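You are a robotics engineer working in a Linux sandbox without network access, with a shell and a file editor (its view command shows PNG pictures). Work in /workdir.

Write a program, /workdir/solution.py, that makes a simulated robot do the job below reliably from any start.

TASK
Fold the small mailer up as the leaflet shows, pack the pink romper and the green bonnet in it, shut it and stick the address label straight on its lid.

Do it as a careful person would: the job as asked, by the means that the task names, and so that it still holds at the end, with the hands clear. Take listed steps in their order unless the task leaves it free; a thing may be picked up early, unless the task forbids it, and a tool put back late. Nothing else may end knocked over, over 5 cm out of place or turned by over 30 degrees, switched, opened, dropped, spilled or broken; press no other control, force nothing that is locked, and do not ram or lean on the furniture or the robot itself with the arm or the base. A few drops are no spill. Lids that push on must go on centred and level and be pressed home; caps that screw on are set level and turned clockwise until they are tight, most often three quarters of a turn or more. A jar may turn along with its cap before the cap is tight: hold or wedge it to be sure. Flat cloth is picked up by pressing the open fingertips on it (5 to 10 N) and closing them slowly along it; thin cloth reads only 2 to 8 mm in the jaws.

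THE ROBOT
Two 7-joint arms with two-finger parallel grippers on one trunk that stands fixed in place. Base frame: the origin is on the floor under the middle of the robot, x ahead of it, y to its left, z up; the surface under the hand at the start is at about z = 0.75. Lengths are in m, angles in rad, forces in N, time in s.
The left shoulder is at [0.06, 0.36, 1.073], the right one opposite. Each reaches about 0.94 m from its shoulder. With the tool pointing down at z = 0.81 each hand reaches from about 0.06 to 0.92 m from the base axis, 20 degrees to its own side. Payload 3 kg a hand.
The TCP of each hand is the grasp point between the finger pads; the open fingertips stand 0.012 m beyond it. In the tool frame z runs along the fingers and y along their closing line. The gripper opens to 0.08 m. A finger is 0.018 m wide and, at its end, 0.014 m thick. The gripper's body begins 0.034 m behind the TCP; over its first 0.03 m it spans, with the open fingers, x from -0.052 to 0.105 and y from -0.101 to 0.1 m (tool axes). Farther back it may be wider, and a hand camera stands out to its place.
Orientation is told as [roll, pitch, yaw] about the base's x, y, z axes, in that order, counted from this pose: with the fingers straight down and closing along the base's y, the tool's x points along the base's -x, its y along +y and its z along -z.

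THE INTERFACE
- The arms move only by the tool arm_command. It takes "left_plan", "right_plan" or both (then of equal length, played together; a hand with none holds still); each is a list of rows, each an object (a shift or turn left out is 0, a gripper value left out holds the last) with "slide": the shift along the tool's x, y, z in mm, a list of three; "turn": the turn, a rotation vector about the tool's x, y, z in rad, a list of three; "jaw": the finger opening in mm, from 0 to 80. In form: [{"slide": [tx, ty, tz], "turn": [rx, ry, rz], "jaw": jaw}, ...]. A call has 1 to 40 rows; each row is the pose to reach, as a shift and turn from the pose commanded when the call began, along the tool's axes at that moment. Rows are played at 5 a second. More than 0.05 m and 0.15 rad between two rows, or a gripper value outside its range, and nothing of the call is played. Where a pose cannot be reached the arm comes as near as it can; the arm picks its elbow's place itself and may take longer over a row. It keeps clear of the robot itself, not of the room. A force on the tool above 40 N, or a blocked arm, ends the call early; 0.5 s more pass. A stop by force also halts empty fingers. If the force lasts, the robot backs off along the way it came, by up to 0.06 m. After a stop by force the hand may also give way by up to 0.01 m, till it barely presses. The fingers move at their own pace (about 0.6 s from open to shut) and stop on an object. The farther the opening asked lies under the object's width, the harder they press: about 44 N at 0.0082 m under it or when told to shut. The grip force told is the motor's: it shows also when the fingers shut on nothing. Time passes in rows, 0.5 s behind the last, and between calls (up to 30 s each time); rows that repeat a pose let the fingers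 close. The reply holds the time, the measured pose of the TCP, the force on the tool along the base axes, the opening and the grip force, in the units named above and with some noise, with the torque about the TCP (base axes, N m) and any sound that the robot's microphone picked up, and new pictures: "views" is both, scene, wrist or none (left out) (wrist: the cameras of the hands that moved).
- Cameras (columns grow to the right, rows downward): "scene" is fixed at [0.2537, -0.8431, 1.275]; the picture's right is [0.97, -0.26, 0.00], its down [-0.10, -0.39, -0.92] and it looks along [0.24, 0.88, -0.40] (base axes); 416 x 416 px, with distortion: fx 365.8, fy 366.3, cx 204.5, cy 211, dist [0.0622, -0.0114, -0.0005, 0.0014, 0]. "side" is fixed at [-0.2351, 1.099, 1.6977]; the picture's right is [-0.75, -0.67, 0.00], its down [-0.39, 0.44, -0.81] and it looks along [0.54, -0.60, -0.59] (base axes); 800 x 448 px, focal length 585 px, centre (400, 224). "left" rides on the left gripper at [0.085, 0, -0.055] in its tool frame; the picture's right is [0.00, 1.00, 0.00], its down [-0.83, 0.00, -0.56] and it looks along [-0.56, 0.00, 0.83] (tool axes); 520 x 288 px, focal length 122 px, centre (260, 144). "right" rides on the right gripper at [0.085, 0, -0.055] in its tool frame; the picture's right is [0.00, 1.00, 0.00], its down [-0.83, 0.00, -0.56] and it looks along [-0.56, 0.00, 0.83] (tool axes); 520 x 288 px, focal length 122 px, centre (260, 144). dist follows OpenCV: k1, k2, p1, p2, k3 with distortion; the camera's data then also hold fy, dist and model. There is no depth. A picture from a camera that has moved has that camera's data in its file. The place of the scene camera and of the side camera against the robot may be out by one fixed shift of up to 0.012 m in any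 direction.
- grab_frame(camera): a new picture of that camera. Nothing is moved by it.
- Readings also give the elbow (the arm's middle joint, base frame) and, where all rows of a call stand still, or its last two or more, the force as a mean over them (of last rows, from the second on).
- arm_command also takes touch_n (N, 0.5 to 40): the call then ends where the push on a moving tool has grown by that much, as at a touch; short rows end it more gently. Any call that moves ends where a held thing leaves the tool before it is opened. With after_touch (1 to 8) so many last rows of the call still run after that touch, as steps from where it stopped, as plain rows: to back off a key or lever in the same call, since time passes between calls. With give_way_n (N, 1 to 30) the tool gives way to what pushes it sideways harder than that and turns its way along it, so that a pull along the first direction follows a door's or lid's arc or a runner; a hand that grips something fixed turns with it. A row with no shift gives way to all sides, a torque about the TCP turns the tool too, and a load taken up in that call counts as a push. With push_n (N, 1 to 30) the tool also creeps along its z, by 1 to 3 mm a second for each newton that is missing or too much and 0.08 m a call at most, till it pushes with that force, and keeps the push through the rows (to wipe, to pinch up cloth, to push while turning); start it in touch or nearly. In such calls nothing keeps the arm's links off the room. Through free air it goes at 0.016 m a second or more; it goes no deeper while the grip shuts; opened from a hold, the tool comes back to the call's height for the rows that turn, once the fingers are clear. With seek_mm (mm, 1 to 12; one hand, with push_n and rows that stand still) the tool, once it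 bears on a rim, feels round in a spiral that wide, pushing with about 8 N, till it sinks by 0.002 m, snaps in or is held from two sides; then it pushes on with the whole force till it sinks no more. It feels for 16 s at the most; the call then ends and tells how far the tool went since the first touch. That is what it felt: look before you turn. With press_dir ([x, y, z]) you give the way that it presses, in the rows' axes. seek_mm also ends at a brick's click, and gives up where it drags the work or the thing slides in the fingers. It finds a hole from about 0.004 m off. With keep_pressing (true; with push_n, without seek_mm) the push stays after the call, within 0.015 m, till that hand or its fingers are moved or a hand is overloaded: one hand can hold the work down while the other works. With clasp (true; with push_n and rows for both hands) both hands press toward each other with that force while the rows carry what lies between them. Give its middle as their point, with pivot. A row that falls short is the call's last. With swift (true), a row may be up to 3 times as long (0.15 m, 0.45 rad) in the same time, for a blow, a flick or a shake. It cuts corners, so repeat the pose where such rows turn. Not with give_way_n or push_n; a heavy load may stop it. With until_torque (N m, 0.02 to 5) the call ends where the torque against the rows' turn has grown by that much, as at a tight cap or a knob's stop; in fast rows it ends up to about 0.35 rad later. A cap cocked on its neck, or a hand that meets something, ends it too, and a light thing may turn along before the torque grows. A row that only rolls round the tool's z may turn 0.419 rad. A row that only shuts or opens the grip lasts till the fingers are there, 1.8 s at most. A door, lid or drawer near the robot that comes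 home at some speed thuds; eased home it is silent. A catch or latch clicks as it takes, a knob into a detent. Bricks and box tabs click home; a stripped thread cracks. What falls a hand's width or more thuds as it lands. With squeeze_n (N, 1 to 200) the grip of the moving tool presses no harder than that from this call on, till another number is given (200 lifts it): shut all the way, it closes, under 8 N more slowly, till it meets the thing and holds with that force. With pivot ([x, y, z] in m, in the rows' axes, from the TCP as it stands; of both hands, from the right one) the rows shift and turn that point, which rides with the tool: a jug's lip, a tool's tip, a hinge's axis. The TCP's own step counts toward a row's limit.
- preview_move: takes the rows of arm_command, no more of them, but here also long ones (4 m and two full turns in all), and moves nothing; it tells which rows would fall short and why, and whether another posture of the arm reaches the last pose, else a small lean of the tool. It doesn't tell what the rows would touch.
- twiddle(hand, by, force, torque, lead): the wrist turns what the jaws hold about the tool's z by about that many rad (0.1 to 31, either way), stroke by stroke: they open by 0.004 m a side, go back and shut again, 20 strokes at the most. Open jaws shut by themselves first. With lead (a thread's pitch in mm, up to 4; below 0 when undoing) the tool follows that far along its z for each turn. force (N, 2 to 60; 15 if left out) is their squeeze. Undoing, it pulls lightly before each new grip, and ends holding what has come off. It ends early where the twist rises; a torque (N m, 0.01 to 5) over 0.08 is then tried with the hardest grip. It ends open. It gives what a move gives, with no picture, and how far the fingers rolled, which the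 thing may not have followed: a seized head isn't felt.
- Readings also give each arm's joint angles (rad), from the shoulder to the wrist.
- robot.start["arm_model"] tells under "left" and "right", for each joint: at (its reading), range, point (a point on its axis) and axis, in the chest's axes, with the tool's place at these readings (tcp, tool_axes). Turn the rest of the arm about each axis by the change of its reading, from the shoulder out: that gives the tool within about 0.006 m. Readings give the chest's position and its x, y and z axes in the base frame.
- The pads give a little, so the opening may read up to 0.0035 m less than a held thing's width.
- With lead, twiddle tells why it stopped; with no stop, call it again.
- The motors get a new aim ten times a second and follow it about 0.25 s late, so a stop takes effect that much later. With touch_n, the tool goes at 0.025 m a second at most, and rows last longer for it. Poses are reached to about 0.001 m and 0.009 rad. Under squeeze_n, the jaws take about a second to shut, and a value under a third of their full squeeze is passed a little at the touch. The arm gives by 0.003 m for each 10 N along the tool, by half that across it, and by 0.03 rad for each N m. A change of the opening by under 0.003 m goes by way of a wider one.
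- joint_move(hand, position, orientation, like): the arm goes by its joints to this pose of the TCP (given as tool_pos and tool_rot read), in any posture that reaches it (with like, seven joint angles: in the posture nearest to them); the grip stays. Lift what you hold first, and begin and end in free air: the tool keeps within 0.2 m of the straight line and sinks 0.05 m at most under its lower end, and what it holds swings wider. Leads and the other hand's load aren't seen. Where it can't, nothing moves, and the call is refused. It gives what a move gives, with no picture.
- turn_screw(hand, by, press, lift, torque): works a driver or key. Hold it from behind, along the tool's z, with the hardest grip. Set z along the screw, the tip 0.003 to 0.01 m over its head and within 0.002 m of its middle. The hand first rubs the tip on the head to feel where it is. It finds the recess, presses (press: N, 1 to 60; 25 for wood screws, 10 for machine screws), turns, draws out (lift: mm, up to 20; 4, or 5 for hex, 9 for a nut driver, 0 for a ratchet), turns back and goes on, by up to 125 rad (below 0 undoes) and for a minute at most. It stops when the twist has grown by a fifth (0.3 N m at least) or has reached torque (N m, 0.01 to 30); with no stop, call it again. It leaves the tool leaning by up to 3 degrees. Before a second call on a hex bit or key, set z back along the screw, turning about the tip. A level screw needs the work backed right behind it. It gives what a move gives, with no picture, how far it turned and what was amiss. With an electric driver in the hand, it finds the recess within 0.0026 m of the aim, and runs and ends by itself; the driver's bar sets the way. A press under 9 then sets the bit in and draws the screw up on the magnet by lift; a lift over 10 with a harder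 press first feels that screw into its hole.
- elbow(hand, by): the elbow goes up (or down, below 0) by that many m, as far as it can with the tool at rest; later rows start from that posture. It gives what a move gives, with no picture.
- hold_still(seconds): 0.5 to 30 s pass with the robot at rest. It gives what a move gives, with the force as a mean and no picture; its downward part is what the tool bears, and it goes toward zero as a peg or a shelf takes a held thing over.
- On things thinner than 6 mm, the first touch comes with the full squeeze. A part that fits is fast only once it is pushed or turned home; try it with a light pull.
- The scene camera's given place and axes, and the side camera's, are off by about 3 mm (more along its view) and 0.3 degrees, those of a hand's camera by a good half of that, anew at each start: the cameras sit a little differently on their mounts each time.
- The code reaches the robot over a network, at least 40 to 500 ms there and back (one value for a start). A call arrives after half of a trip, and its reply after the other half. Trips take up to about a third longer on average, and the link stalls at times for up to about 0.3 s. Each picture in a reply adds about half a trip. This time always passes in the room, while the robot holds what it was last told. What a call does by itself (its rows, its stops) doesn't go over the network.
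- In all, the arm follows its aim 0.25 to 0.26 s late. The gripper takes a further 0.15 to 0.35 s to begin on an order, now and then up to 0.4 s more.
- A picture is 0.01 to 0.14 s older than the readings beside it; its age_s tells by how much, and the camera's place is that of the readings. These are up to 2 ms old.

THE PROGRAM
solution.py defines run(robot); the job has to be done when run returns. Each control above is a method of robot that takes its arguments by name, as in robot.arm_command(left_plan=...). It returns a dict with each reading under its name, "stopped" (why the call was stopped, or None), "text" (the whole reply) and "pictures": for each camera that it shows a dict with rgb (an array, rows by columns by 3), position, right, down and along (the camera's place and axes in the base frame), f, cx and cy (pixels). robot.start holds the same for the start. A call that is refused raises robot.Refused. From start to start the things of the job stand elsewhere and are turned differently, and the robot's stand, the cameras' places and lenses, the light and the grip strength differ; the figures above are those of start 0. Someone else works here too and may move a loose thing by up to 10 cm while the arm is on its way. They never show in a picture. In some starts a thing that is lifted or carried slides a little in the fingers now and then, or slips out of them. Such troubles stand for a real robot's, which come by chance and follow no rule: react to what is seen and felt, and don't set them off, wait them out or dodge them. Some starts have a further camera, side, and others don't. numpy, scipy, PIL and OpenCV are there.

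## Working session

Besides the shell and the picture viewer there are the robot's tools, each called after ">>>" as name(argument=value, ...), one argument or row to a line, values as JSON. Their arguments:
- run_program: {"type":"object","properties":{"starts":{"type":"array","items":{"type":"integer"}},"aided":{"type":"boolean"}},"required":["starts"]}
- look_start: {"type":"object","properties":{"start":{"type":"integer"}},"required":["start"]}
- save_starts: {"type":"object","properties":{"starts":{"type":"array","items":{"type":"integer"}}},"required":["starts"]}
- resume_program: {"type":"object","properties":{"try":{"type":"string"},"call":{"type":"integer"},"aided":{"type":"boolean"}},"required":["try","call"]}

Start 0 reads:
t: 0.0
left_tool_pos: [0.429, 0.5398, 0.993]
left_tool_rot: [0.0, 0.0, 0.0]
left_wrist_force: [-0.6, 0.1, 0.0]
left_wrist_torque: [-0.01, -0.03, -0.01]
left_width: 0.0801
left_finger_force: 0.1
left_joint angles: [-0.461, -0.304, 0.007, 2.62, 0.003, 0.827, -0.456]
left_elbow: [0.0453, 0.3497, 1.3982]
right_tool_pos: [0.6708, -0.0071, 1.0158]
right_tool_rot: [0.0, 0.0, 0.0]
right_wrist_force: [0.0, 0.1, -0.6]
right_wrist_torque: [-0.01, 0.0, 0.0]
right_width: 0.0799
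right_finger_force: 0.1
right_joint angles: [0.464, 0.539, 0.077, 1.449, -0.042, 1.155, 0.548]
right_elbow: [0.2646, -0.2494, 1.3007]
chest position: [-0.0003, -0.0001, 1.0729]
chest axes: [[1.0, -0.0002, 0.0], [0.0002, 1.0, 0.0], [0.0, 0.0, 1.0]]
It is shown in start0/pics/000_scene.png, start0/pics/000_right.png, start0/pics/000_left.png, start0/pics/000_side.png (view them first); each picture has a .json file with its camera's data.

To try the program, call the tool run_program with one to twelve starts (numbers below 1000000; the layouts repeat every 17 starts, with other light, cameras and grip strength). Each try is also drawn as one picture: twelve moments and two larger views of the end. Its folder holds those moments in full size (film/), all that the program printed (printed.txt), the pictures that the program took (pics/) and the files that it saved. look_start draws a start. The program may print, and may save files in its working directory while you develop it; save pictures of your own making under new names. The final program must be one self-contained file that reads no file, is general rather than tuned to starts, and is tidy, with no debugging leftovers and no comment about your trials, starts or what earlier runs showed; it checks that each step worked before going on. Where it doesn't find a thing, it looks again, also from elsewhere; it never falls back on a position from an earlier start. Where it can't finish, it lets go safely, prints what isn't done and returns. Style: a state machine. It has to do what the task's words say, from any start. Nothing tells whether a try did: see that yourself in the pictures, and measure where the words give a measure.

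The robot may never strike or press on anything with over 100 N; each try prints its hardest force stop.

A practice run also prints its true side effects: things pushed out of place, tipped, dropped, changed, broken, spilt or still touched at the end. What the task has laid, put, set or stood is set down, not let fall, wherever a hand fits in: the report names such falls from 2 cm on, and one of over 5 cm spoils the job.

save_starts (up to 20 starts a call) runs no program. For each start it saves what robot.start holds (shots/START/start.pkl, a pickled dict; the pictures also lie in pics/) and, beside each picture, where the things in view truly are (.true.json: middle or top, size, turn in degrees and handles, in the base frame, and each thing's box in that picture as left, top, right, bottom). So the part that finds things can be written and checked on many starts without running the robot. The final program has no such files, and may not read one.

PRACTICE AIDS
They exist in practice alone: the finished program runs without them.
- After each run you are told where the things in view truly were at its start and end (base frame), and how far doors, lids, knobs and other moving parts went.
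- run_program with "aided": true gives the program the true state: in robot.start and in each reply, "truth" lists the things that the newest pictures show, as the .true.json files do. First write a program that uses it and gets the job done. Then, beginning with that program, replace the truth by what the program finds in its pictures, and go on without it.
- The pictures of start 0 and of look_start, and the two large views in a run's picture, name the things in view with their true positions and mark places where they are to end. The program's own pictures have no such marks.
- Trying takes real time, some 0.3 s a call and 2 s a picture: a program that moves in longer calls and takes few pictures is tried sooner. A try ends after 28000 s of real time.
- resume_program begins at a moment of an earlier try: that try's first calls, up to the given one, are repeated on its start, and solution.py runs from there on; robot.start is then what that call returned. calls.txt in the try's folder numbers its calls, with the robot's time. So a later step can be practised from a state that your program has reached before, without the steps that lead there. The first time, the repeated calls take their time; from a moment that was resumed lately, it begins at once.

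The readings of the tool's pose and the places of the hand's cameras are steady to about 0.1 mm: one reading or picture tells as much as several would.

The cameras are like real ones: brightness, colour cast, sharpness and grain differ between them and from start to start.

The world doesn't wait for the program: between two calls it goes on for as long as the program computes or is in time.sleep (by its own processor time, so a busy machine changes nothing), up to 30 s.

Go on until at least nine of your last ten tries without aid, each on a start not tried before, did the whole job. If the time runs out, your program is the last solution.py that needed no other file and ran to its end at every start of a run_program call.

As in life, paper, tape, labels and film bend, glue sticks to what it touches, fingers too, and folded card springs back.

```bash
cd /workdir; ls -laR . | head -50; cat start0/pics/*.json; nproc; free -g; python3 -V
```

```text
.:
total 16
drwxr-xr-x  4 agent agent 4096 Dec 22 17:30 .
drwxr-xr-x 22 root  root  4096 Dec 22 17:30 ..
drwxr-xr-x  2 agent agent 4096 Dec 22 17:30 pics
drwxr-xr-x  3 agent agent 4096 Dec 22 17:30 start0

./pics:
total 8
drwxr-xr-x 2 agent agent 4096 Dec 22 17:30 .
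drwxr-xr-x 4 agent agent 4096 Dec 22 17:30 ..

./start0:
total 12
drwxr-xr-x 3 agent agent 4096 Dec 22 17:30 .
drwxr-xr-x 4 agent agent 4096 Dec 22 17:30 ..
drwxr-xr-x 2 agent agent 4096 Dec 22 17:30 pics

./start0/pics:
total 1324
drwxr-xr-x 2 agent agent   4096 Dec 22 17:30 .
drwxr-xr-x 3 agent agent   4096 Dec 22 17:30 ..
-rw-r--r-- 1 agent agent    194 Jan  1  1970 000_left.json
-rw-r--r-- 1 agent agent 241010 Jan  1  1970 000_left.png
-rw-r--r-- 1 agent agent    197 Jan  1  1970 000_right.json
-rw-r--r-- 1 agent agent 248607 Jan  1  1970 000_right.png
-rw-r--r-- 1 agent agent    276 Jan  1  1970 000_scene.json
-rw-r--r-- 1 agent agent 274002 Jan  1  1970 000_scene.png
-rw-r--r-- 1 agent agent    199 Jan  1  1970 000_side.json
-rw-r--r-- 1 agent agent 565105 Jan  1  1970 000_side.png
{"position": [0.3447, 0.5393, 1.0478], "right": [0.0008, 1.0, -0.0012], "down": [0.828, -0.0001, 0.5607], "along": [0.5607, -0.0014, -0.828], "f": 121.6, "cx": 260.0, "cy": 144.0, "age_s": 0.11}{"position": [0.5855, -0.0071, 1.0711], "right": [0.001, 1.0, -0.0006], "down": [0.8279, -0.0005, 0.5609], "along": [0.5609, -0.0011, -0.8279], "f": 121.6, "cx": 260.0, "cy": 144.0, "age_s": 0.105}{"position": [0.2537, -0.8431, 1.275], "right": [0.9657, -0.2595, 0.0], "down": [-0.104, -0.3869, -0.9163], "along": [0.2378, 0.8849, -0.4006], "f": 365.8, "cx": 204.5, "cy": 211.0, "fy": 366.3, "dist": [0.0622, -0.0114, -0.0005, 0.0014, 0], "model": "radial", "age_s": 0.116}{"position": [-0.2351, 1.099, 1.6977], "right": [-0.7463, -0.6656, 0.0], "down": [-0.3939, 0.4417, -0.8061], "along": [0.5365, -0.6016, -0.5918], "f": 585.0, "cx": 400.0, "cy": 224.0, "age_s": 0.094}2
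               total        used        free      shared  buff/cache   available
Mem:               3           0           3           0           0           3
Swap:              0           0           0
Python 3.13.15
```

View /workdir/start0/pics/000_scene.png

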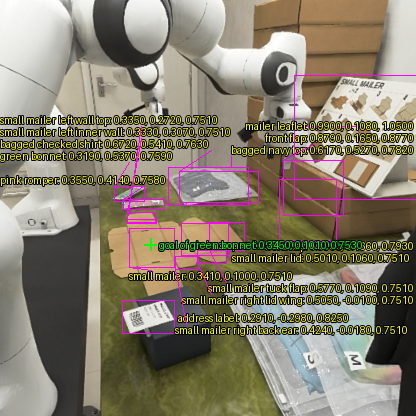

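View /workdir/start0/pics/000_side.png

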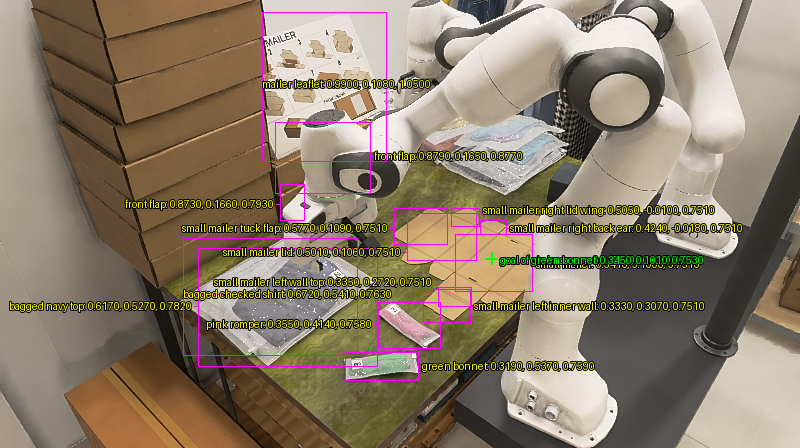

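View /workdir/start0/pics/000_left.png

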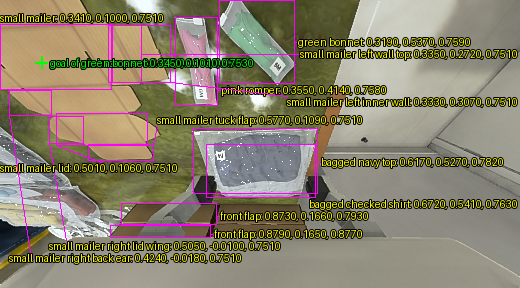

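View /workdir/start0/pics/000_right.png

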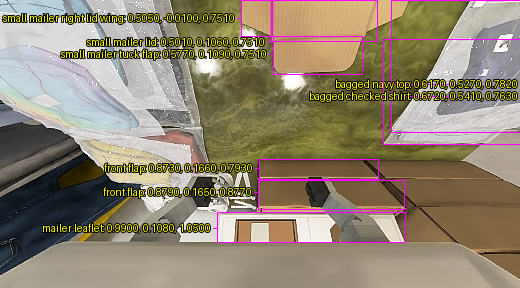

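>>> save_starts(
  starts=[0,1,2,3,4,5,6,7,8,9,10,11,12,13,14,15,16],
)

```text
shots/0: start.pkl, pics/000_scene.true.json, pics/000_right.true.json, pics/000_left.true.json, pics/000_side.true.json
shots/1: start.pkl, pics/000_scene.true.json, pics/000_right.true.json, pics/000_left.true.json, pics/000_side.true.json
shots/2: start.pkl, pics/000_scene.true.json, pics/000_right.true.json, pics/000_left.true.json, pics/000_side.true.json
shots/3: start.pkl, pics/000_scene.true.json, pics/000_right.true.json, pics/000_left.true.json, pics/000_side.true.json
shots/4: start.pkl, pics/000_scene.true.json, pics/000_right.true.json, pics/000_left.true.json, pics/000_side.true.json
shots/5: start.pkl, pics/000_scene.true.json, pics/000_right.true.json, pics/000_left.true.json, pics/000_side.true.json
shots/6: start.pkl, pics/000_scene.true.json, pics/000_right.true.json, pics/000_left.true.json, pics/000_side.true.json
shots/7: start.pkl, pics/000_scene.true.json, pics/000_right.true.json, pics/000_left.true.json, pics/000_side.true.json
shots/8: start.pkl, pics/000_scene.true.json, pics/000_right.true.json, pics/000_left.true.json, pics/000_side.true.json
shots/9: start.pkl, pics/000_scene.true.json, pics/000_right.true.json, pics/000_left.true.json, pics/000_side.true.json
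shots/10: start.pkl, pics/000_scene.true.json, pics/000_right.true.json, pics/000_left.true.json, pics/000_side.true.json
shots/11: start.pkl, pics/000_scene.true.json, pics/000_right.true.json, pics/000_left.true.json, pics/000_side.true.json
shots/12: start.pkl, pics/000_scene.true.json, pics/000_right.true.json, pics/000_left.true.json, pics/000_side.true.json
shots/13: start.pkl, pics/000_scene.true.json, pics/000_right.true.json, pics/000_left.true.json, pics/000_side.true.json
shots/14: start.pkl, pics/000_scene.true.json, pics/000_right.true.json, pics/000_left.true.json, pics/000_side.true.json
shots/15: start.pkl, pics/000_scene.true.json, pics/000_right.true.json, pics/000_left.true.json, pics/000_side.true.json
shots/16: start.pkl, pics/000_scene.true.json, pics/000_right.true.json, pics/000_left.true.json, pics/000_side.true.json
```

```bash
cd /workdir; ls shots/0 shots/0/pics; python3 -c "
import json
d=json.load(open('shots/0/pics/000_side.true.json'))
print(json.dumps(d,indent=0)[:200])
for x in (d if isinstance(d,list) else d.items()): print(x)
"; cat shots/0/pics/000_scene.true.json | head -c 6000
```

```text
shots/0:
pics
start.pkl

shots/0/pics:
000_left.json
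000_left.png
000_left.true.json
000_right.json
000_right.png
000_right.true.json
000_scene.json
000_scene.png
000_scene.true.json
000_side.json
000_side.png
000_side.true.json
{
"time_s": 0.0,
"things": [
{
"name": "small mailer",
"centre": [
0.341,
0.1,
0.751
],
"size": [
0.206,
0.097,
0.003
],
"yaw": -88.0,
"tilt": 0,
"foot_top_z": [
0.75,
0.753
],
"box": [
455,
234,
532,
('time_s', 0.0)
('things', [{'name': 'small mailer', 'centre': [0.341, 0.1, 0.751], 'size': [0.206, 0.097, 0.003], 'yaw': -88.0, 'tilt': 0, 'foot_top_z': [0.75, 0.753], 'box': [455, 234, 532, 291]}, {'name': 'pink romper', 'centre': [0.355, 0.414, 0.758], 'size': [0.148, 0.053, 0.017], 'yaw': -3.0, 'tilt': 0, 'foot_top_z': [0.75, 0.767], 'box': [378, 302, 440, 348]}, {'name': 'small mailer inside', 'top': [0.345, 0.101, 0.753], 'size': [0.162, 0.07], 'yaw': -88.0}, {'name': 'green bonnet', 'centre': [0.319, 0.537, 0.759], 'size': [0.148, 0.053, 0.018], 'yaw': 48.0, 'tilt': 3, 'foot_top_z': [0.748, 0.769], 'box': [345, 352, 418, 380]}, {'name': 'address label', 'centre': [0.291, -0.298, 0.825], 'size': [0.06, 0.08, 0.0], 'yaw': -80.0, 'tilt': 0, 'foot_top_z': [0.824, 0.826]}, {'name': 'bagged navy top', 'centre': [0.617, 0.527, 0.782], 'size': [0.335, 0.246, 0.054], 'yaw': -88.0, 'tilt': 1, 'foot_top_z': [0.753, 0.811], 'box': [198, 248, 377, 366]}, {'name': 'small mailer tuck flap', 'centre': [0.577, 0.109, 0.751], 'handles': [[0.598, 0.11, 0.751]], 'moves': 'turns', 'axis': [0.04, -1.0, 0.0], 'pivot': [0.548, 0.108, 0.751], 'now': -0.0, 'shut_open': [90.0, 0.0], 'box': [394, 208, 447, 244]}, {'name': 'front flap', 'centre': [0.879, 0.165, 0.877], 'handles': [[0.875, 0.165, 0.839]], 'moves': 'turns', 'axis': [0.0, 1.0, 0.0], 'pivot': [0.876, 0.165, 0.915], 'now': 0.0, 'shut_open': [0.0, 90.0], 'box':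 [275, 122, 370, 193]}, {'name': 'small mailer right lid wing', 'centre': [0.505, -0.01, 0.751], 'handles': [[0.514, -0.034, 0.751]], 'moves': 'turns', 'axis': [-1.0, -0.04, 0.0], 'pivot': [0.503, 0.014, 0.751], 'now': 0.0, 'shut_open': [90.0, 0.0], 'box': [451, 208, 479, 226]}, {'name': 'mailer leaflet', 'centre': [0.99, 0.108, 1.05], 'size': [0.42, 0.193, 0.265], 'yaw': -90.0, 'tilt': 0, 'foot_top_z': [0.917, 1.183], 'box': [262, 12, 386, 161]}, {'name': 'small mailer lid', 'centre': [0.501, 0.106, 0.751], 'moves': 'turns', 'axis': [0.04, -1.0, 0.0], 'pivot': [0.454, 0.104, 0.751], 'now': -0.0, 'shut_open': [90.0, 0.0], 'box': [407, 213, 476, 260]}, {'name': 'bagged checked shirt', 'centre': [0.672, 0.541, 0.763], 'size': [0.326, 0.251, 0.026], 'yaw': -89.0, 'tilt': 0, 'foot_top_z': [0.75, 0.776], 'box': [183, 238, 357, 355]}, {'name': 'front flap', 'centre': [0.873, 0.166, 0.793], 'handles': [[0.868, 0.166, 0.756]], 'moves': 'turns', 'axis': [0.0, 1.0, 0.0], 'pivot': [0.869, 0.166, 0.831], 'now': 0.0, 'shut_open': [0.0, 90.0], 'box': [280, 184, 304, 220]}, {'name': 'small mailer left inner wall', 'centre': [0.333, 0.307, 0.751], 'handles': [[0.333, 0.331, 0.751]], 'moves': 'turns', 'axis': [1.0, 0.04, 0.0], 'pivot': [0.335, 0.275, 0.751], 'now': -0.0, 'shut_open': [90.0, 0.0], 'box': [423, 289, 470, 322]}, {'name': 'small mailer right back ear', 'centre': [0.424, -0.018, 0.751], 'handles': [[0.421, -0.033, 0.751]], 'moves': 'turns', 'axis': [-1.0, -0.04, 0.0], 'pivot': [0.426, 0.003, 0.751], 'now': 0.0, 'shut_open': [90.0, 0.0], 'box': [480, 220, 506, 234]}, {'name': 'small mailer left wall top', 'centre': [0.335, 0.272, 0.751], 'moves': 'turns', 'axis': [1.0, 0.04, 0.0], 'pivot': [0.335, 0.269, 0.751], 'now': -0.0, 'shut_open': [90.0, 0.0], 'box': [438, 287, 471, 306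]}])
{"time_s": 0.0, "things": [{"name": "small mailer", "centre": [0.341, 0.1, 0.751], "size": [0.206, 0.097, 0.003], "yaw": -88.0, "tilt": 0, "foot_top_z": [0.75, 0.753], "box": [129, 228, 174, 267]}, {"name": "pink romper", "centre": [0.355, 0.414, 0.758], "size": [0.148, 0.053, 0.017], "yaw": -3.0, "tilt": 0, "foot_top_z": [0.75, 0.767], "box": [123, 199, 164, 209]}, {"name": "small mailer inside", "top": [0.345, 0.101, 0.753], "size": [0.162, 0.07], "yaw": -88.0}, {"name": "green bonnet", "centre": [0.319, 0.537, 0.759], "size": [0.148, 0.053, 0.018], "yaw": 48.0, "tilt": 3, "foot_top_z": [0.748, 0.769], "box": [114, 186, 144, 201]}, {"name": "address label", "centre": [0.291, -0.298, 0.825], "size": [0.06, 0.08, 0.0], "yaw": -80.0, "tilt": 0, "foot_top_z": [0.824, 0.826], "box": [122, 300, 174, 333]}, {"name": "bagged navy top", "centre": [0.617, 0.527, 0.782], "size": [0.335, 0.246, 0.054], "yaw": -88.0, "tilt": 1, "foot_top_z": [0.753, 0.811], "box": [168, 167, 248, 205]}, {"name": "small mailer tuck flap", "centre": [0.577, 0.109, 0.751], "handles": [[0.598, 0.11, 0.751]], "moves": "turns", "axis": [0.04, -1.0, 0.0], "pivot": [0.548, 0.108, 0.751], "now": -0.0, "shut_open": [90.0, 0.0], "box": [209, 222, 244, 250]}, {"name": "front flap", "centre": [0.879, 0.165, 0.877], "handles": [[0.875, 0.165, 0.839]], "moves": "turns", "axis": [0.0, 1.0, 0.0], "pivot": [0.876, 0.165, 0.915], "now": 0.0, "shut_open": [0.0, 90.0], "box": [283, 160, 343, 215]}, {"name": "small mailer right lid wing", "centre": [0.505, -0.01, 0.751], "handles": [[0.514, -0.034, 0.751]], "moves": "turns", "axis": [-1.0, -0.04, 0.0], "pivot": [0.503, 0.014, 0.751], "now": 0.0, "shut_open": [90.0, 0.0], "box": [197, 250, 226, 263]}, {"name": "mailer leaflet", "centre": [0.99, 0.108, 1.05], "size":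 [0.42, 0.193, 0.265], "yaw": -90.0, "tilt": 0, "foot_top_z": [0.917, 1.183], "box": [294, 75, 419, 199]}, {"name": "small mailer lid", "centre": [0.501, 0.106, 0.751], "moves": "turns", "axis": [0.04, -1.0, 0.0], "pivot": [0.454, 0.104, 0.751], "now": -0.0, "shut_open": [90.0, 0.0], "box": [181, 223, 228, 255]}, {"name": "bagged checked shirt", "centre": [0.672, 0.541, 0.763], "size": [0.326, 0.251, 0.026], "yaw": -89.0, "tilt": 0, "foot_top_z": [0.75, 0.776], "box": [179, 171, 258, 202]}, {"name": "front flap", "centre": [0.873, 0.166, 0.793], "handles": [[0.868, 0.166, 0.756]], "moves": "turns", "axis": [0.0, 1.0, 0.0], "pivot": [0.869, 0.166, 0.831], "now": 0.0, "shut_open": [0.0, 90.0], "box": [279, 179, 336, 240]}, {"name": "small mailer left inner wall", "centre": [0.333, 0.307, 0.751], "handles": [[0.333, 0.331, 0.751]], "moves": "turns", "axis": [1.0, 0.04, 0.0], "pivot": [0.335, 0.275, 0.751], "now": -0.0, "shut_open": [90.0, 0.0], "box": [127, 212, 155, 222]}, {"name": "small mailer right back ear", "centre": [0.424, -0.018, 0.751], "handles": [[0.421, -0.033, 0.751]], "moves": "turns", "axis": [-1.0, -0.04, 0.0], "pivot": [0.426, 0.003, 0.751], "now": 0.0, "shut_open": [90.0, 0.0], "box": [175, 256, 198, 269]}, {"name": "small mailer left wall top", "centre": [0.335, 0.272, 0.751], "moves": "turns", "axis": [1.0, 0.04, 0.0], "pivot": [0.335, 0.269, 0.751], "now": -0.0, "shut_open": [90.0, 0.0], "box": [127, 219, 156, 223]}]}
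```

```bash
cd /workdir; python3 -c "
import pickle
d=pickle.load(open('shots/0/start.pkl','rb'))
for k,v in d.items():
    if k=='pictures':
        for c,p in v.items(): print(c,{a:(b if a!='rgb' else b.shape) for a,b in p.items()})
    else: print(k,':',v)
"
```

```text
stopped : None
text : t: 0.0
left_tool_pos: [0.429, 0.5398, 0.993]
left_tool_rot: [0.0, 0.0, 0.0]
left_wrist_force: [-0.6, 0.1, 0.0]
left_wrist_torque: [-0.01, -0.03, -0.01]
left_width: 0.0801
left_finger_force: 0.1
left_joint angles: [-0.461, -0.304, 0.007, 2.62, 0.003, 0.827, -0.456]
left_elbow: [0.0453, 0.3497, 1.3982]
right_tool_pos: [0.6708, -0.0071, 1.0158]
right_tool_rot: [0.0, 0.0, 0.0]
right_wrist_force: [0.0, 0.1, -0.6]
right_wrist_torque: [-0.01, 0.0, 0.0]
right_width: 0.0799
right_finger_force: 0.1
right_joint angles: [0.464, 0.539, 0.077, 1.449, -0.042, 1.155, 0.548]
right_elbow: [0.2646, -0.2494, 1.3007]
chest position: [-0.0003, -0.0001, 1.0729]
chest axes: [[1.0, -0.0002, 0.0], [0.0002, 1.0, 0.0], [0.0, 0.0, 1.0]]
t : 0.0
left_tool_pos : [0.429, 0.5398, 0.993]
left_tool_rot : [0.0, 0.0, 0.0]
left_wrist_force : [-0.6, 0.1, 0.0]
left_wrist_torque : [-0.01, -0.03, -0.01]
left_width : 0.0801
left_finger_force : 0.1
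left_joint angles : [-0.461, -0.304, 0.007, 2.62, 0.003, 0.827, -0.456]
left_elbow : [0.0453, 0.3497, 1.3982]
right_tool_pos : [0.6708, -0.0071, 1.0158]
right_tool_rot : [0.0, 0.0, 0.0]
right_wrist_force : [0.0, 0.1, -0.6]
right_wrist_torque : [-0.01, 0.0, 0.0]
right_width : 0.0799
right_finger_force : 0.1
right_joint angles : [0.464, 0.539, 0.077, 1.449, -0.042, 1.155, 0.548]
right_elbow : [0.2646, -0.2494, 1.3007]
chest position : [-0.0003, -0.0001, 1.0729]
chest axes : [[1.0, -0.0002, 0.0], [0.0002, 1.0, 0.0], [0.0, 0.0, 1.0]]
scene {'position': array([ 0.2537, -0.8431,  1.275 ]), 'right': array([ 0.9657, -0.2595,  0.    ]), 'down': array([-0.104 , -0.3869, -0.9163]), 'along': array([ 0.2378,  0.8849, -0.4006]), 'f': 365.8, 'cx': 204.5, 'cy': 211.0, 'fy': 366.3, 'dist': array([ 0.0622, -0.0114, -0.0005,  0.0014,  0.    ]), 'model': 'radial', 'age_s': 0.116, 'rgb': (416, 416, 3)}
right {'position': array([ 0.5855, -0.0071,  1.0711]), 'right': array([ 1.e-03,  1.e+00, -6.e-04]), 'down': array([ 8.279e-01, -5.000e-04,  5.609e-01]), 'along': array([ 0.5609, -0.0011, -0.8279]), 'f': 121.6, 'cx': 260.0, 'cy': 144.0, 'age_s': 0.105, 'rgb': (288, 520, 3)}
left {'position': array([0.3447, 0.5393, 1.0478]), 'right': array([ 8.0e-04,  1.0e+00, -1.2e-03]), 'down': array([ 8.280e-01, -1.000e-04,  5.607e-01]), 'along': array([ 0.5607, -0.0014, -0.828 ]), 'f': 121.6, 'cx': 260.0, 'cy': 144.0, 'age_s': 0.11, 'rgb': (288, 520, 3)}
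side {'position': array([-0.2351,  1.099 ,  1.6977]), 'right': array([-0.7463, -0.6656,  0.    ]), 'down': array([-0.3939,  0.4417, -0.8061]), 'along': array([ 0.5365, -0.6016, -0.5918]), 'f': 585.0, 'cx': 400.0, 'cy': 224.0, 'age_s': 0.094, 'rgb': (448, 800, 3)}
arm_model : {'left': {'at': [-0.46094, -0.30439, 0.00716, 2.61904, 0.00279, 0.82694, -0.45623], 'range': [[-2.86234, 2.86234], [-1.72788, 1.72788], [-2.86234, 2.86234], [0.10472, 3.03687], [-2.86234, 2.86234], [-0.57596, 3.12414], [-3.64774, 2.07694]], 'point': [[0.06, 0.36, 0.0], [0.06, 0.36, 0.0], [-0.0248, 0.3179, 0.3015], [0.0459, 0.3524, 0.3262], [0.3499, 0.5012, 0.1269], [0.3499, 0.5012, 0.1269], [0.4289, 0.5399, 0.0199]], 'axis': [[0.0, 0.0, -1.0], [-0.4447, 0.8957, 0.0], [0.2684, 0.1333, -0.954], [-0.4386, 0.8987, 0.0021], [-0.6606, -0.324, 0.6772], [-0.4404, 0.8978, 0.0], [0.0, 0.0, 1.0]], 'slides': [False, False, False, False, False, False, False], 'tcp': [0.4289, 0.5399, -0.0801], 'tool_axes': [[-1.0, 0.0002, 0.0], [0.0002, 1.0, 0.0], [0.0, 0.0, -1.0]]}, 'right': {'at': [0.46478, 0.53913, 0.07627, 1.44775, -0.04259, 1.15611, 0.54768], 'range': [[-2.86234, 2.86234], [-1.72788, 1.72788], [-2.86234, 2.86234], [0.10472, 3.03687], [-2.86234, 2.86234], [-0.57596, 3.12414], [-3.64774, 2.07694]], 'point': [[0.06, -0.36, 0.0], [0.06, -0.36, 0.0], [0.205, -0.2873, 0.2712], [0.2653, -0.25, 0.2289], [0.5956, -0.0528, 0.1497], [0.5956, -0.0528, 0.1497], [0.6707, -0.007, 0.0427]], 'axis': [[0.0, 0.0, 1.0], [-0.4483, 0.8939, 0.0], [0.4589, 0.2301, 0.8582], [-0.5054, 0.862, 0.0391], [0.7815, 0.4764, -0.4028], [-0.5205, 0.8539, 0.0001], [0.0001, 0.0002, -1.0]], 'slides': [False, False, False, False, False, False, False], 'tcp': [0.6707, -0.0069, -0.0573], 'tool_axes': [[-1.0, 0.0003, -0.0001], [0.0003, 1.0, 0.0002], [0.0001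, 0.0002, -1.0]]}}
```

```bash
cd /workdir; python3 -c "
import json,glob
for s in range(17):
    T={}
    for f in sorted(glob.glob(f'shots/{s}/pics/*.true.json')):
        for t in json.load(open(f))['things']:
            T.setdefault(t['name'],t)
    print('== start',s, [f.split('_')[-1][:-4] for f in sorted(glob.glob(f'shots/{s}/pics/*.png'))])
    for n in ['small mailer','small mailer inside','pink romper','green bonnet','address label','mailer leaflet']:
        if n in T:
            t=T[n]; print('  ',n,t.get('centre',t.get('top')),t['size'],t['yaw'])
    print('   others', [ (n, T[n].get('centre')) for n in T if not n.startswith('small mailer') and n not in ('pink romper','green bonnet','address label','mailer leaflet','front flap')])
"
```

```text
== start 0 ['left', 'right', 'scene', 'side']
   small mailer [0.341, 0.1, 0.751] [0.206, 0.097, 0.003] -88.0
   small mailer inside [0.345, 0.101, 0.753] [0.162, 0.07] -88.0
   pink romper [0.355, 0.414, 0.758] [0.148, 0.053, 0.017] -3.0
   green bonnet [0.319, 0.537, 0.759] [0.148, 0.053, 0.018] 48.0
   address label [0.291, -0.298, 0.825] [0.06, 0.08, 0.0] -80.0
   mailer leaflet [0.99, 0.108, 1.05] [0.42, 0.193, 0.265] -90.0
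   others [('bagged navy top', [0.617, 0.527, 0.782]), ('bagged checked shirt', [0.672, 0.541, 0.763])]
== start 1 ['left', 'right', 'scene', 'side']
   small mailer [0.597, -0.05, 0.751] [0.206, 0.097, 0.003] -90.0
   small mailer inside [0.601, -0.05, 0.753] [0.162, 0.07] -90.0
   pink romper [0.627, 0.27, 0.758] [0.148, 0.053, 0.017] -7.0
   green bonnet [0.606, 0.399, 0.759] [0.148, 0.053, 0.018] 82.0
   address label [0.585, -0.407, 0.825] [0.06, 0.08, 0.0] -111.0
   others [('label feeder', [0.625, -0.422, 0.787])]
== start 2 ['left', 'right', 'scene', 'side']
   small mailer [0.414, 0.099, 0.751] [0.206, 0.097, 0.003] -93.0
   small mailer inside [0.418, 0.099, 0.753] [0.162, 0.07] -93.0
   pink romper [0.357, 0.588, 0.758] [0.148, 0.053, 0.017] -171.0
   green bonnet [0.404, 0.462, 0.759] [0.148, 0.053, 0.018] -26.0
   address label [0.356, -0.254, 0.825] [0.06, 0.08, 0.0] -96.0
   others []
== start 3 ['left', 'right', 'scene', 'side']
   small mailer [0.397, -0.1, 0.751] [0.206, 0.097, 0.003] -90.0
   small mailer inside [0.401, -0.1, 0.753] [0.162, 0.07] -90.0
   pink romper [0.43, 0.205, 0.758] [0.148, 0.053, 0.017] 0.0
   green bonnet [0.431, 0.336, 0.759] [0.148, 0.053, 0.018] -73.0
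   address label [0.355, -0.489, 0.825] [0.06, 0.08, 0.0] -83.0
   others [('bagged navy top', [0.667, 0.327, 0.782])]
== start 4 ['left', 'right', 'scene', 'side']
   small mailer [0.397, -0.05, 0.751] [0.206, 0.097, 0.003] -90.0
   small mailer inside [0.401, -0.05, 0.753] [0.162, 0.07] -90.0
   pink romper [0.397, 0.292, 0.758] [0.148, 0.053, 0.017] 22.0
   green bonnet [0.345, 0.398, 0.759] [0.148, 0.053, 0.018] -179.0
   address label [0.356, -0.429, 0.825] [0.06, 0.08, 0.0] -76.0
   others [('bagged navy top', [0.667, 0.377, 0.782]), ('bagged grey top', [0.629, -0.491, 0.783]), ('bagged light blue top', [0.629, -0.522, 0.798]), ('bagged black top', [0.657, -0.484, 0.764])]
== start 5 ['left', 'right', 'scene', 'side']
   small mailer [0.547, -0.1, 0.751] [0.206, 0.097, 0.003] -90.0
   small mailer inside [0.551, -0.1, 0.753] [0.162, 0.07] -90.0
   pink romper [0.591, 0.241, 0.758] [0.148, 0.053, 0.017] 6.0
   green bonnet [0.513, 0.367, 0.759] [0.148, 0.053, 0.018] -85.0
   address label [0.547, -0.46, 0.825] [0.06, 0.08, 0.0] -90.0
   others [('label feeder', [0.59, -0.46, 0.787]), ('bagged navy top', [0.817, 0.327, 0.782])]
== start 6 ['left', 'right', 'scene', 'side']
   small mailer [0.597, -0.05, 0.751] [0.206, 0.097, 0.003] -90.0
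   small mailer inside [0.601, -0.05, 0.753] [0.162, 0.07] -90.0
   pink romper [0.614, 0.282, 0.758] [0.148, 0.053, 0.017] 1.0
   green bonnet [0.558, 0.395, 0.759] [0.148, 0.053, 0.018] -156.0
   address label [0.546, -0.403, 0.825] [0.06, 0.08, 0.0] -114.0
   others []
== start 7 ['left', 'right', 'scene', 'side']
   small mailer [0.418, 0.049, 0.751] [0.206, 0.097, 0.003] -90.0
   small mailer inside [0.422, 0.049, 0.753] [0.162, 0.07] -90.0
   pink romper [0.431, 0.367, 0.758] [0.148, 0.053, 0.017] 4.0
   green bonnet [0.388, 0.493, 0.759] [0.148, 0.053, 0.018] -75.0
   address label [0.372, -0.328, 0.825] [0.06, 0.08, 0.0] -76.0
   others []
== start 8 ['left', 'right', 'scene', 'side']
   small mailer [0.397, -0.05, 0.751] [0.206, 0.097, 0.003] -90.0
   small mailer inside [0.401, -0.05, 0.753] [0.162, 0.07] -90.0
   pink romper [0.436, 0.263, 0.758] [0.148, 0.053, 0.017] 5.0
   green bonnet [0.399, 0.399, 0.759] [0.148, 0.053, 0.018] 95.0
   address label [0.387, -0.438, 0.825] [0.06, 0.08, 0.0] -104.0
   others [('bagged grey top', [0.629, -0.491, 0.783]), ('label feeder', [0.428, -0.448, 0.787]), ('bagged light blue top', [0.629, -0.522, 0.798])]
== start 9 ['left', 'right', 'scene', 'side']
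   small mailer [0.488, -0.049, 0.751] [0.206, 0.097, 0.003] -91.0
   small mailer inside [0.492, -0.049, 0.753] [0.162, 0.07] -91.0
   pink romper [0.526, 0.274, 0.758] [0.148, 0.053, 0.017] 7.0
   green bonnet [0.495, 0.393, 0.759] [0.148, 0.053, 0.018] 9.0
   address label [0.458, -0.452, 0.825] [0.06, 0.08, 0.0] -81.0
   others []
== start 10 ['left', 'right', 'scene', 'side']
   small mailer [0.347, 0.1, 0.751] [0.206, 0.097, 0.003] -90.0
   small mailer inside [0.351, 0.1, 0.753] [0.162, 0.07] -90.0
   pink romper [0.339, 0.425, 0.758] [0.148, 0.053, 0.017] -15.0
   green bonnet [0.352, 0.58, 0.759] [0.148, 0.053, 0.018] -179.0
   address label [0.293, -0.284, 0.825] [0.06, 0.08, 0.0] -71.0
   mailer leaflet [0.99, 0.108, 1.05] [0.42, 0.193, 0.265] -90.0
   others [('bagged navy top', [0.617, 0.527, 0.782])]
== start 11 ['left', 'right', 'scene', 'side']
   small mailer [0.389, 0.1, 0.751] [0.206, 0.097, 0.003] -87.0
   small mailer inside [0.393, 0.101, 0.753] [0.162, 0.07] -87.0
   pink romper [0.433, 0.437, 0.758] [0.148, 0.053, 0.017] -7.0
   green bonnet [0.399, 0.561, 0.759] [0.148, 0.053, 0.018] 134.0
   address label [0.381, -0.283, 0.825] [0.06, 0.08, 0.0] -77.0
   others [('bagged navy top', [0.667, 0.527, 0.782])]
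== start 12 ['left', 'right', 'scene', 'side']
   small mailer [0.387, -0.051, 0.751] [0.206, 0.097, 0.003] -92.0
   small mailer inside [0.391, -0.051, 0.753] [0.162, 0.07] -92.0
   pink romper [0.401, 0.273, 0.758] [0.148, 0.053, 0.017] -14.0
   green bonnet [0.379, 0.412, 0.759] [0.148, 0.053, 0.018] -113.0
   address label [0.389, -0.432, 0.825] [0.06, 0.08, 0.0] -92.0
   others [('bagged navy top', [0.667, 0.377, 0.782]), ('bagged checked shirt', [0.722, 0.391, 0.763])]
== start 13 ['left', 'right', 'scene', 'side']
   small mailer [0.547, 0.0, 0.751] [0.206, 0.097, 0.003] -90.0
   small mailer inside [0.551, 0.0, 0.753] [0.162, 0.07] -90.0
   pink romper [0.58, 0.305, 0.758] [0.148, 0.053, 0.017] 0.0
   green bonnet [0.594, 0.406, 0.759] [0.148, 0.053, 0.018] -19.0
   address label [0.526, -0.362, 0.825] [0.06, 0.08, 0.0] -86.0
   others [('label feeder', [0.569, -0.359, 0.787])]
== start 14 ['left', 'right', 'scene', 'side']
   small mailer [0.395, -0.05, 0.751] [0.206, 0.097, 0.003] -90.0
   small mailer inside [0.399, -0.05, 0.753] [0.162, 0.07] -90.0
   pink romper [0.43, 0.255, 0.758] [0.148, 0.053, 0.017] 0.0
   green bonnet [0.389, 0.383, 0.759] [0.148, 0.053, 0.018] -106.0
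   address label [0.357, -0.414, 0.825] [0.06, 0.08, 0.0] -98.0
   others [('bagged navy top', [0.667, 0.377, 0.782])]
== start 15 ['left', 'right', 'scene', 'side']
   small mailer [0.597, -0.05, 0.751] [0.206, 0.097, 0.003] -90.0
   small mailer inside [0.601, -0.05, 0.753] [0.162, 0.07] -90.0
   pink romper [0.623, 0.268, 0.758] [0.148, 0.053, 0.017] 0.0
   green bonnet [0.571, 0.374, 0.759] [0.148, 0.053, 0.018] 162.0
   address label [0.584, -0.423, 0.825] [0.06, 0.08, 0.0] -94.0
   others []
== start 16 ['left', 'right', 'scene', 'side']
   small mailer [0.588, -0.05, 0.751] [0.206, 0.097, 0.003] -88.0
   small mailer inside [0.592, -0.05, 0.753] [0.162, 0.07] -88.0
   pink romper [0.581, 0.285, 0.758] [0.148, 0.053, 0.017] -17.0
   green bonnet [0.622, 0.39, 0.759] [0.148, 0.053, 0.018] 175.0
   address label [0.568, -0.405, 0.825] [0.06, 0.08, 0.0] -98.0
   others [('label feeder', [0.611, -0.41, 0.787])]
```

```bash
cd /workdir; mkdir -p v; cat > mont.py <<'EOF'
import sys, cv2, numpy as np
def mont(files, out, cols=2, scale=1.0, labels=True):
    ims=[cv2.imread(f) if isinstance(f,str) else f for f in files]
    ims=[cv2.resize(i,None,fx=scale,fy=scale,interpolation=cv2.INTER_CUBIC if scale>1 else cv2.INTER_AREA) for i in ims]
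    h=max(i.shape[0] for i in ims); w=max(i.shape[1] for i in ims)
    rows=(len(ims)+cols-1)//cols
    M=np.zeros((rows*h,cols*w,3),np.uint8)
    for k,i in enumerate(ims):
        r,c=divmod(k,cols); M[r*h:r*h+i.shape[0],c*w:c*w+i.shape[1]]=i
        if labels and isinstance(files[k],str):
            cv2.putText(M,'/'.join(files[k].split('/')[-3:]),(c*w+4,r*h+14),0,0.45,(0,0,255),1)
    cv2.imwrite(out,M)
if __name__=='__main__':
    mont(sys.argv[4:],sys.argv[1],int(sys.argv[2]),float(sys.argv[3]))
EOF
python3 mont.py v/a.png 1 2 shots/0/pics/000_side.png; python3 mont.py v/b.png 2 2 shots/0/pics/000_scene.png shots/10/pics/000_scene.png
```

```text
(no output)
```

View /workdir/v/a.png

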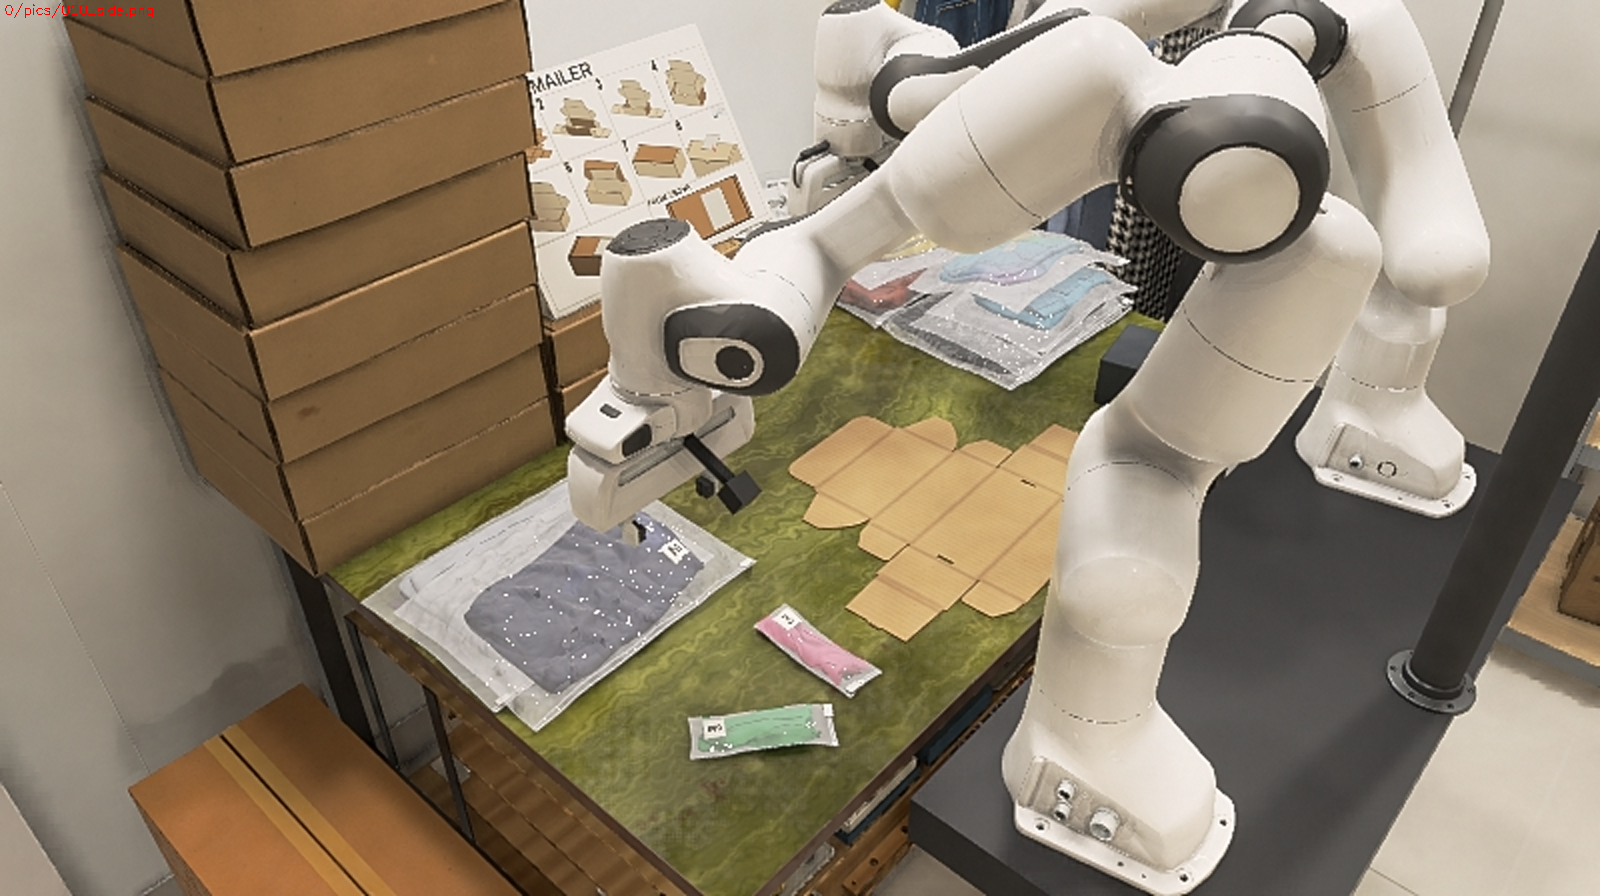

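View /workdir/v/b.png

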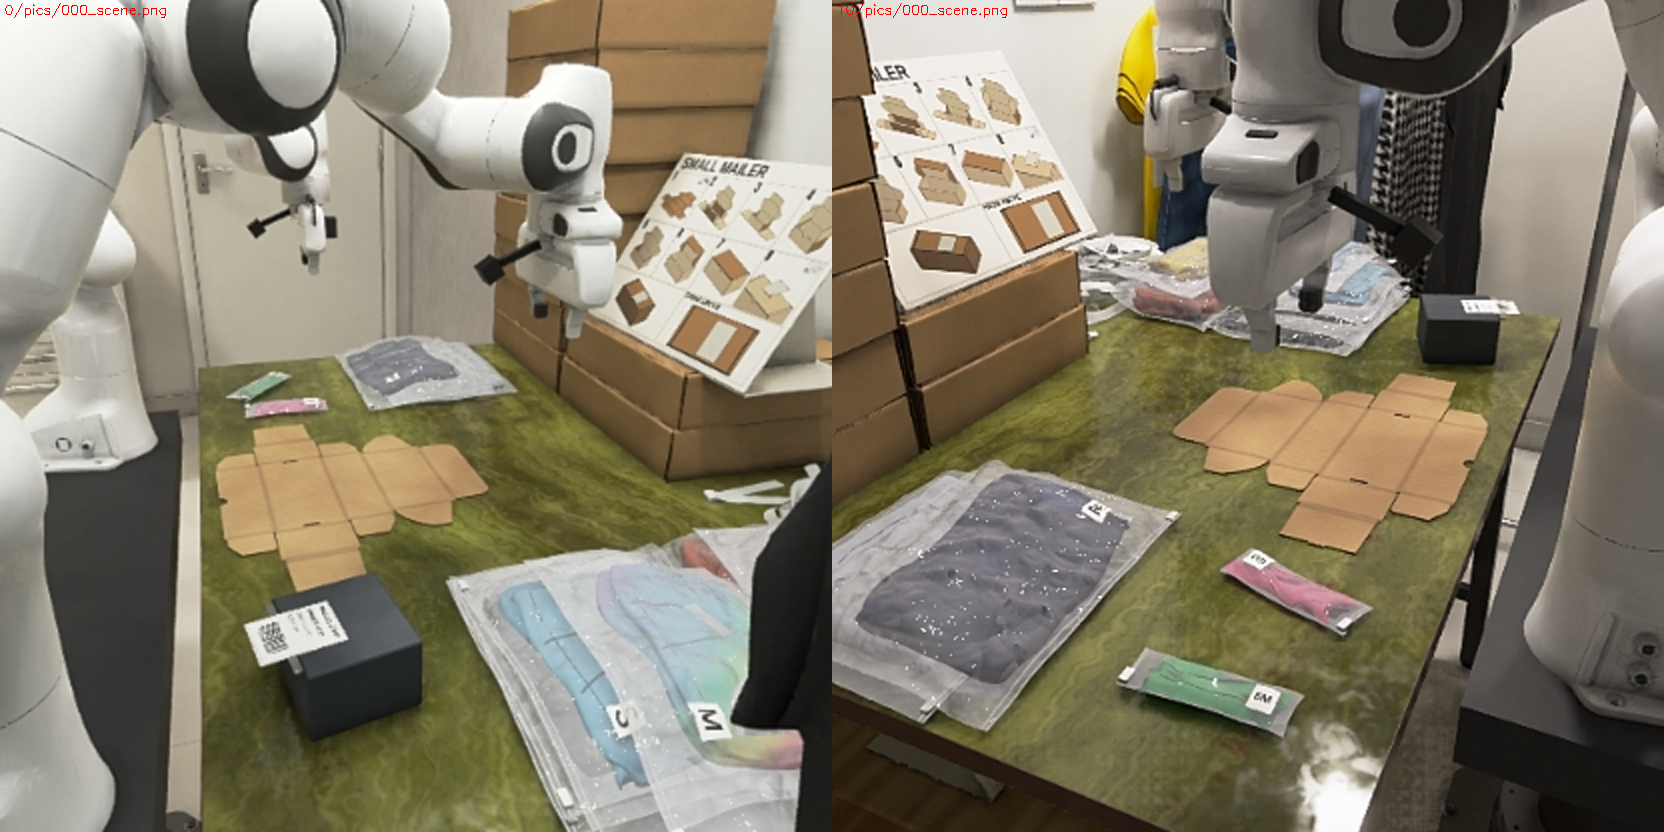

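```bash
cd /workdir; python3 -c "
from mont import mont
import cv2
for s in range(17): print(s,[cv2.imread(f'shots/{s}/pics/000_{c}.png').shape for c in ('scene','side','left','right')])
mont([f'shots/{s}/pics/000_scene.png' for s in range(1,17)],'v/a.png',4,1.0)
"
```

```text
0 [(416, 416, 3), (448, 800, 3), (288, 520, 3), (288, 520, 3)]
1 [(416, 416, 3), (448, 800, 3), (288, 520, 3), (288, 520, 3)]
2 [(416, 416, 3), (448, 800, 3), (288, 520, 3), (288, 520, 3)]
3 [(416, 416, 3), (448, 800, 3), (288, 520, 3), (288, 520, 3)]
4 [(416, 416, 3), (448, 800, 3), (288, 520, 3), (288, 520, 3)]
5 [(416, 416, 3), (448, 800, 3), (288, 520, 3), (288, 520, 3)]
6 [(416, 416, 3), (448, 800, 3), (288, 520, 3), (288, 520, 3)]
7 [(416, 416, 3), (448, 800, 3), (288, 520, 3), (288, 520, 3)]
8 [(416, 416, 3), (448, 800, 3), (288, 520, 3), (288, 520, 3)]
9 [(416, 416, 3), (448, 800, 3), (288, 520, 3), (288, 520, 3)]
10 [(416, 416, 3), (448, 800, 3), (288, 520, 3), (288, 520, 3)]
11 [(416, 416, 3), (448, 800, 3), (288, 520, 3), (288, 520, 3)]
12 [(416, 416, 3), (448, 800, 3), (288, 520, 3), (288, 520, 3)]
13 [(416, 416, 3), (448, 800, 3), (288, 520, 3), (288, 520, 3)]
14 [(416, 416, 3), (448, 800, 3), (288, 520, 3), (288, 520, 3)]
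15 [(416, 416, 3), (448, 800, 3), (288, 520, 3), (288, 520, 3)]
16 [(416, 416, 3), (448, 800, 3), (288, 520, 3), (288, 520, 3)]
```

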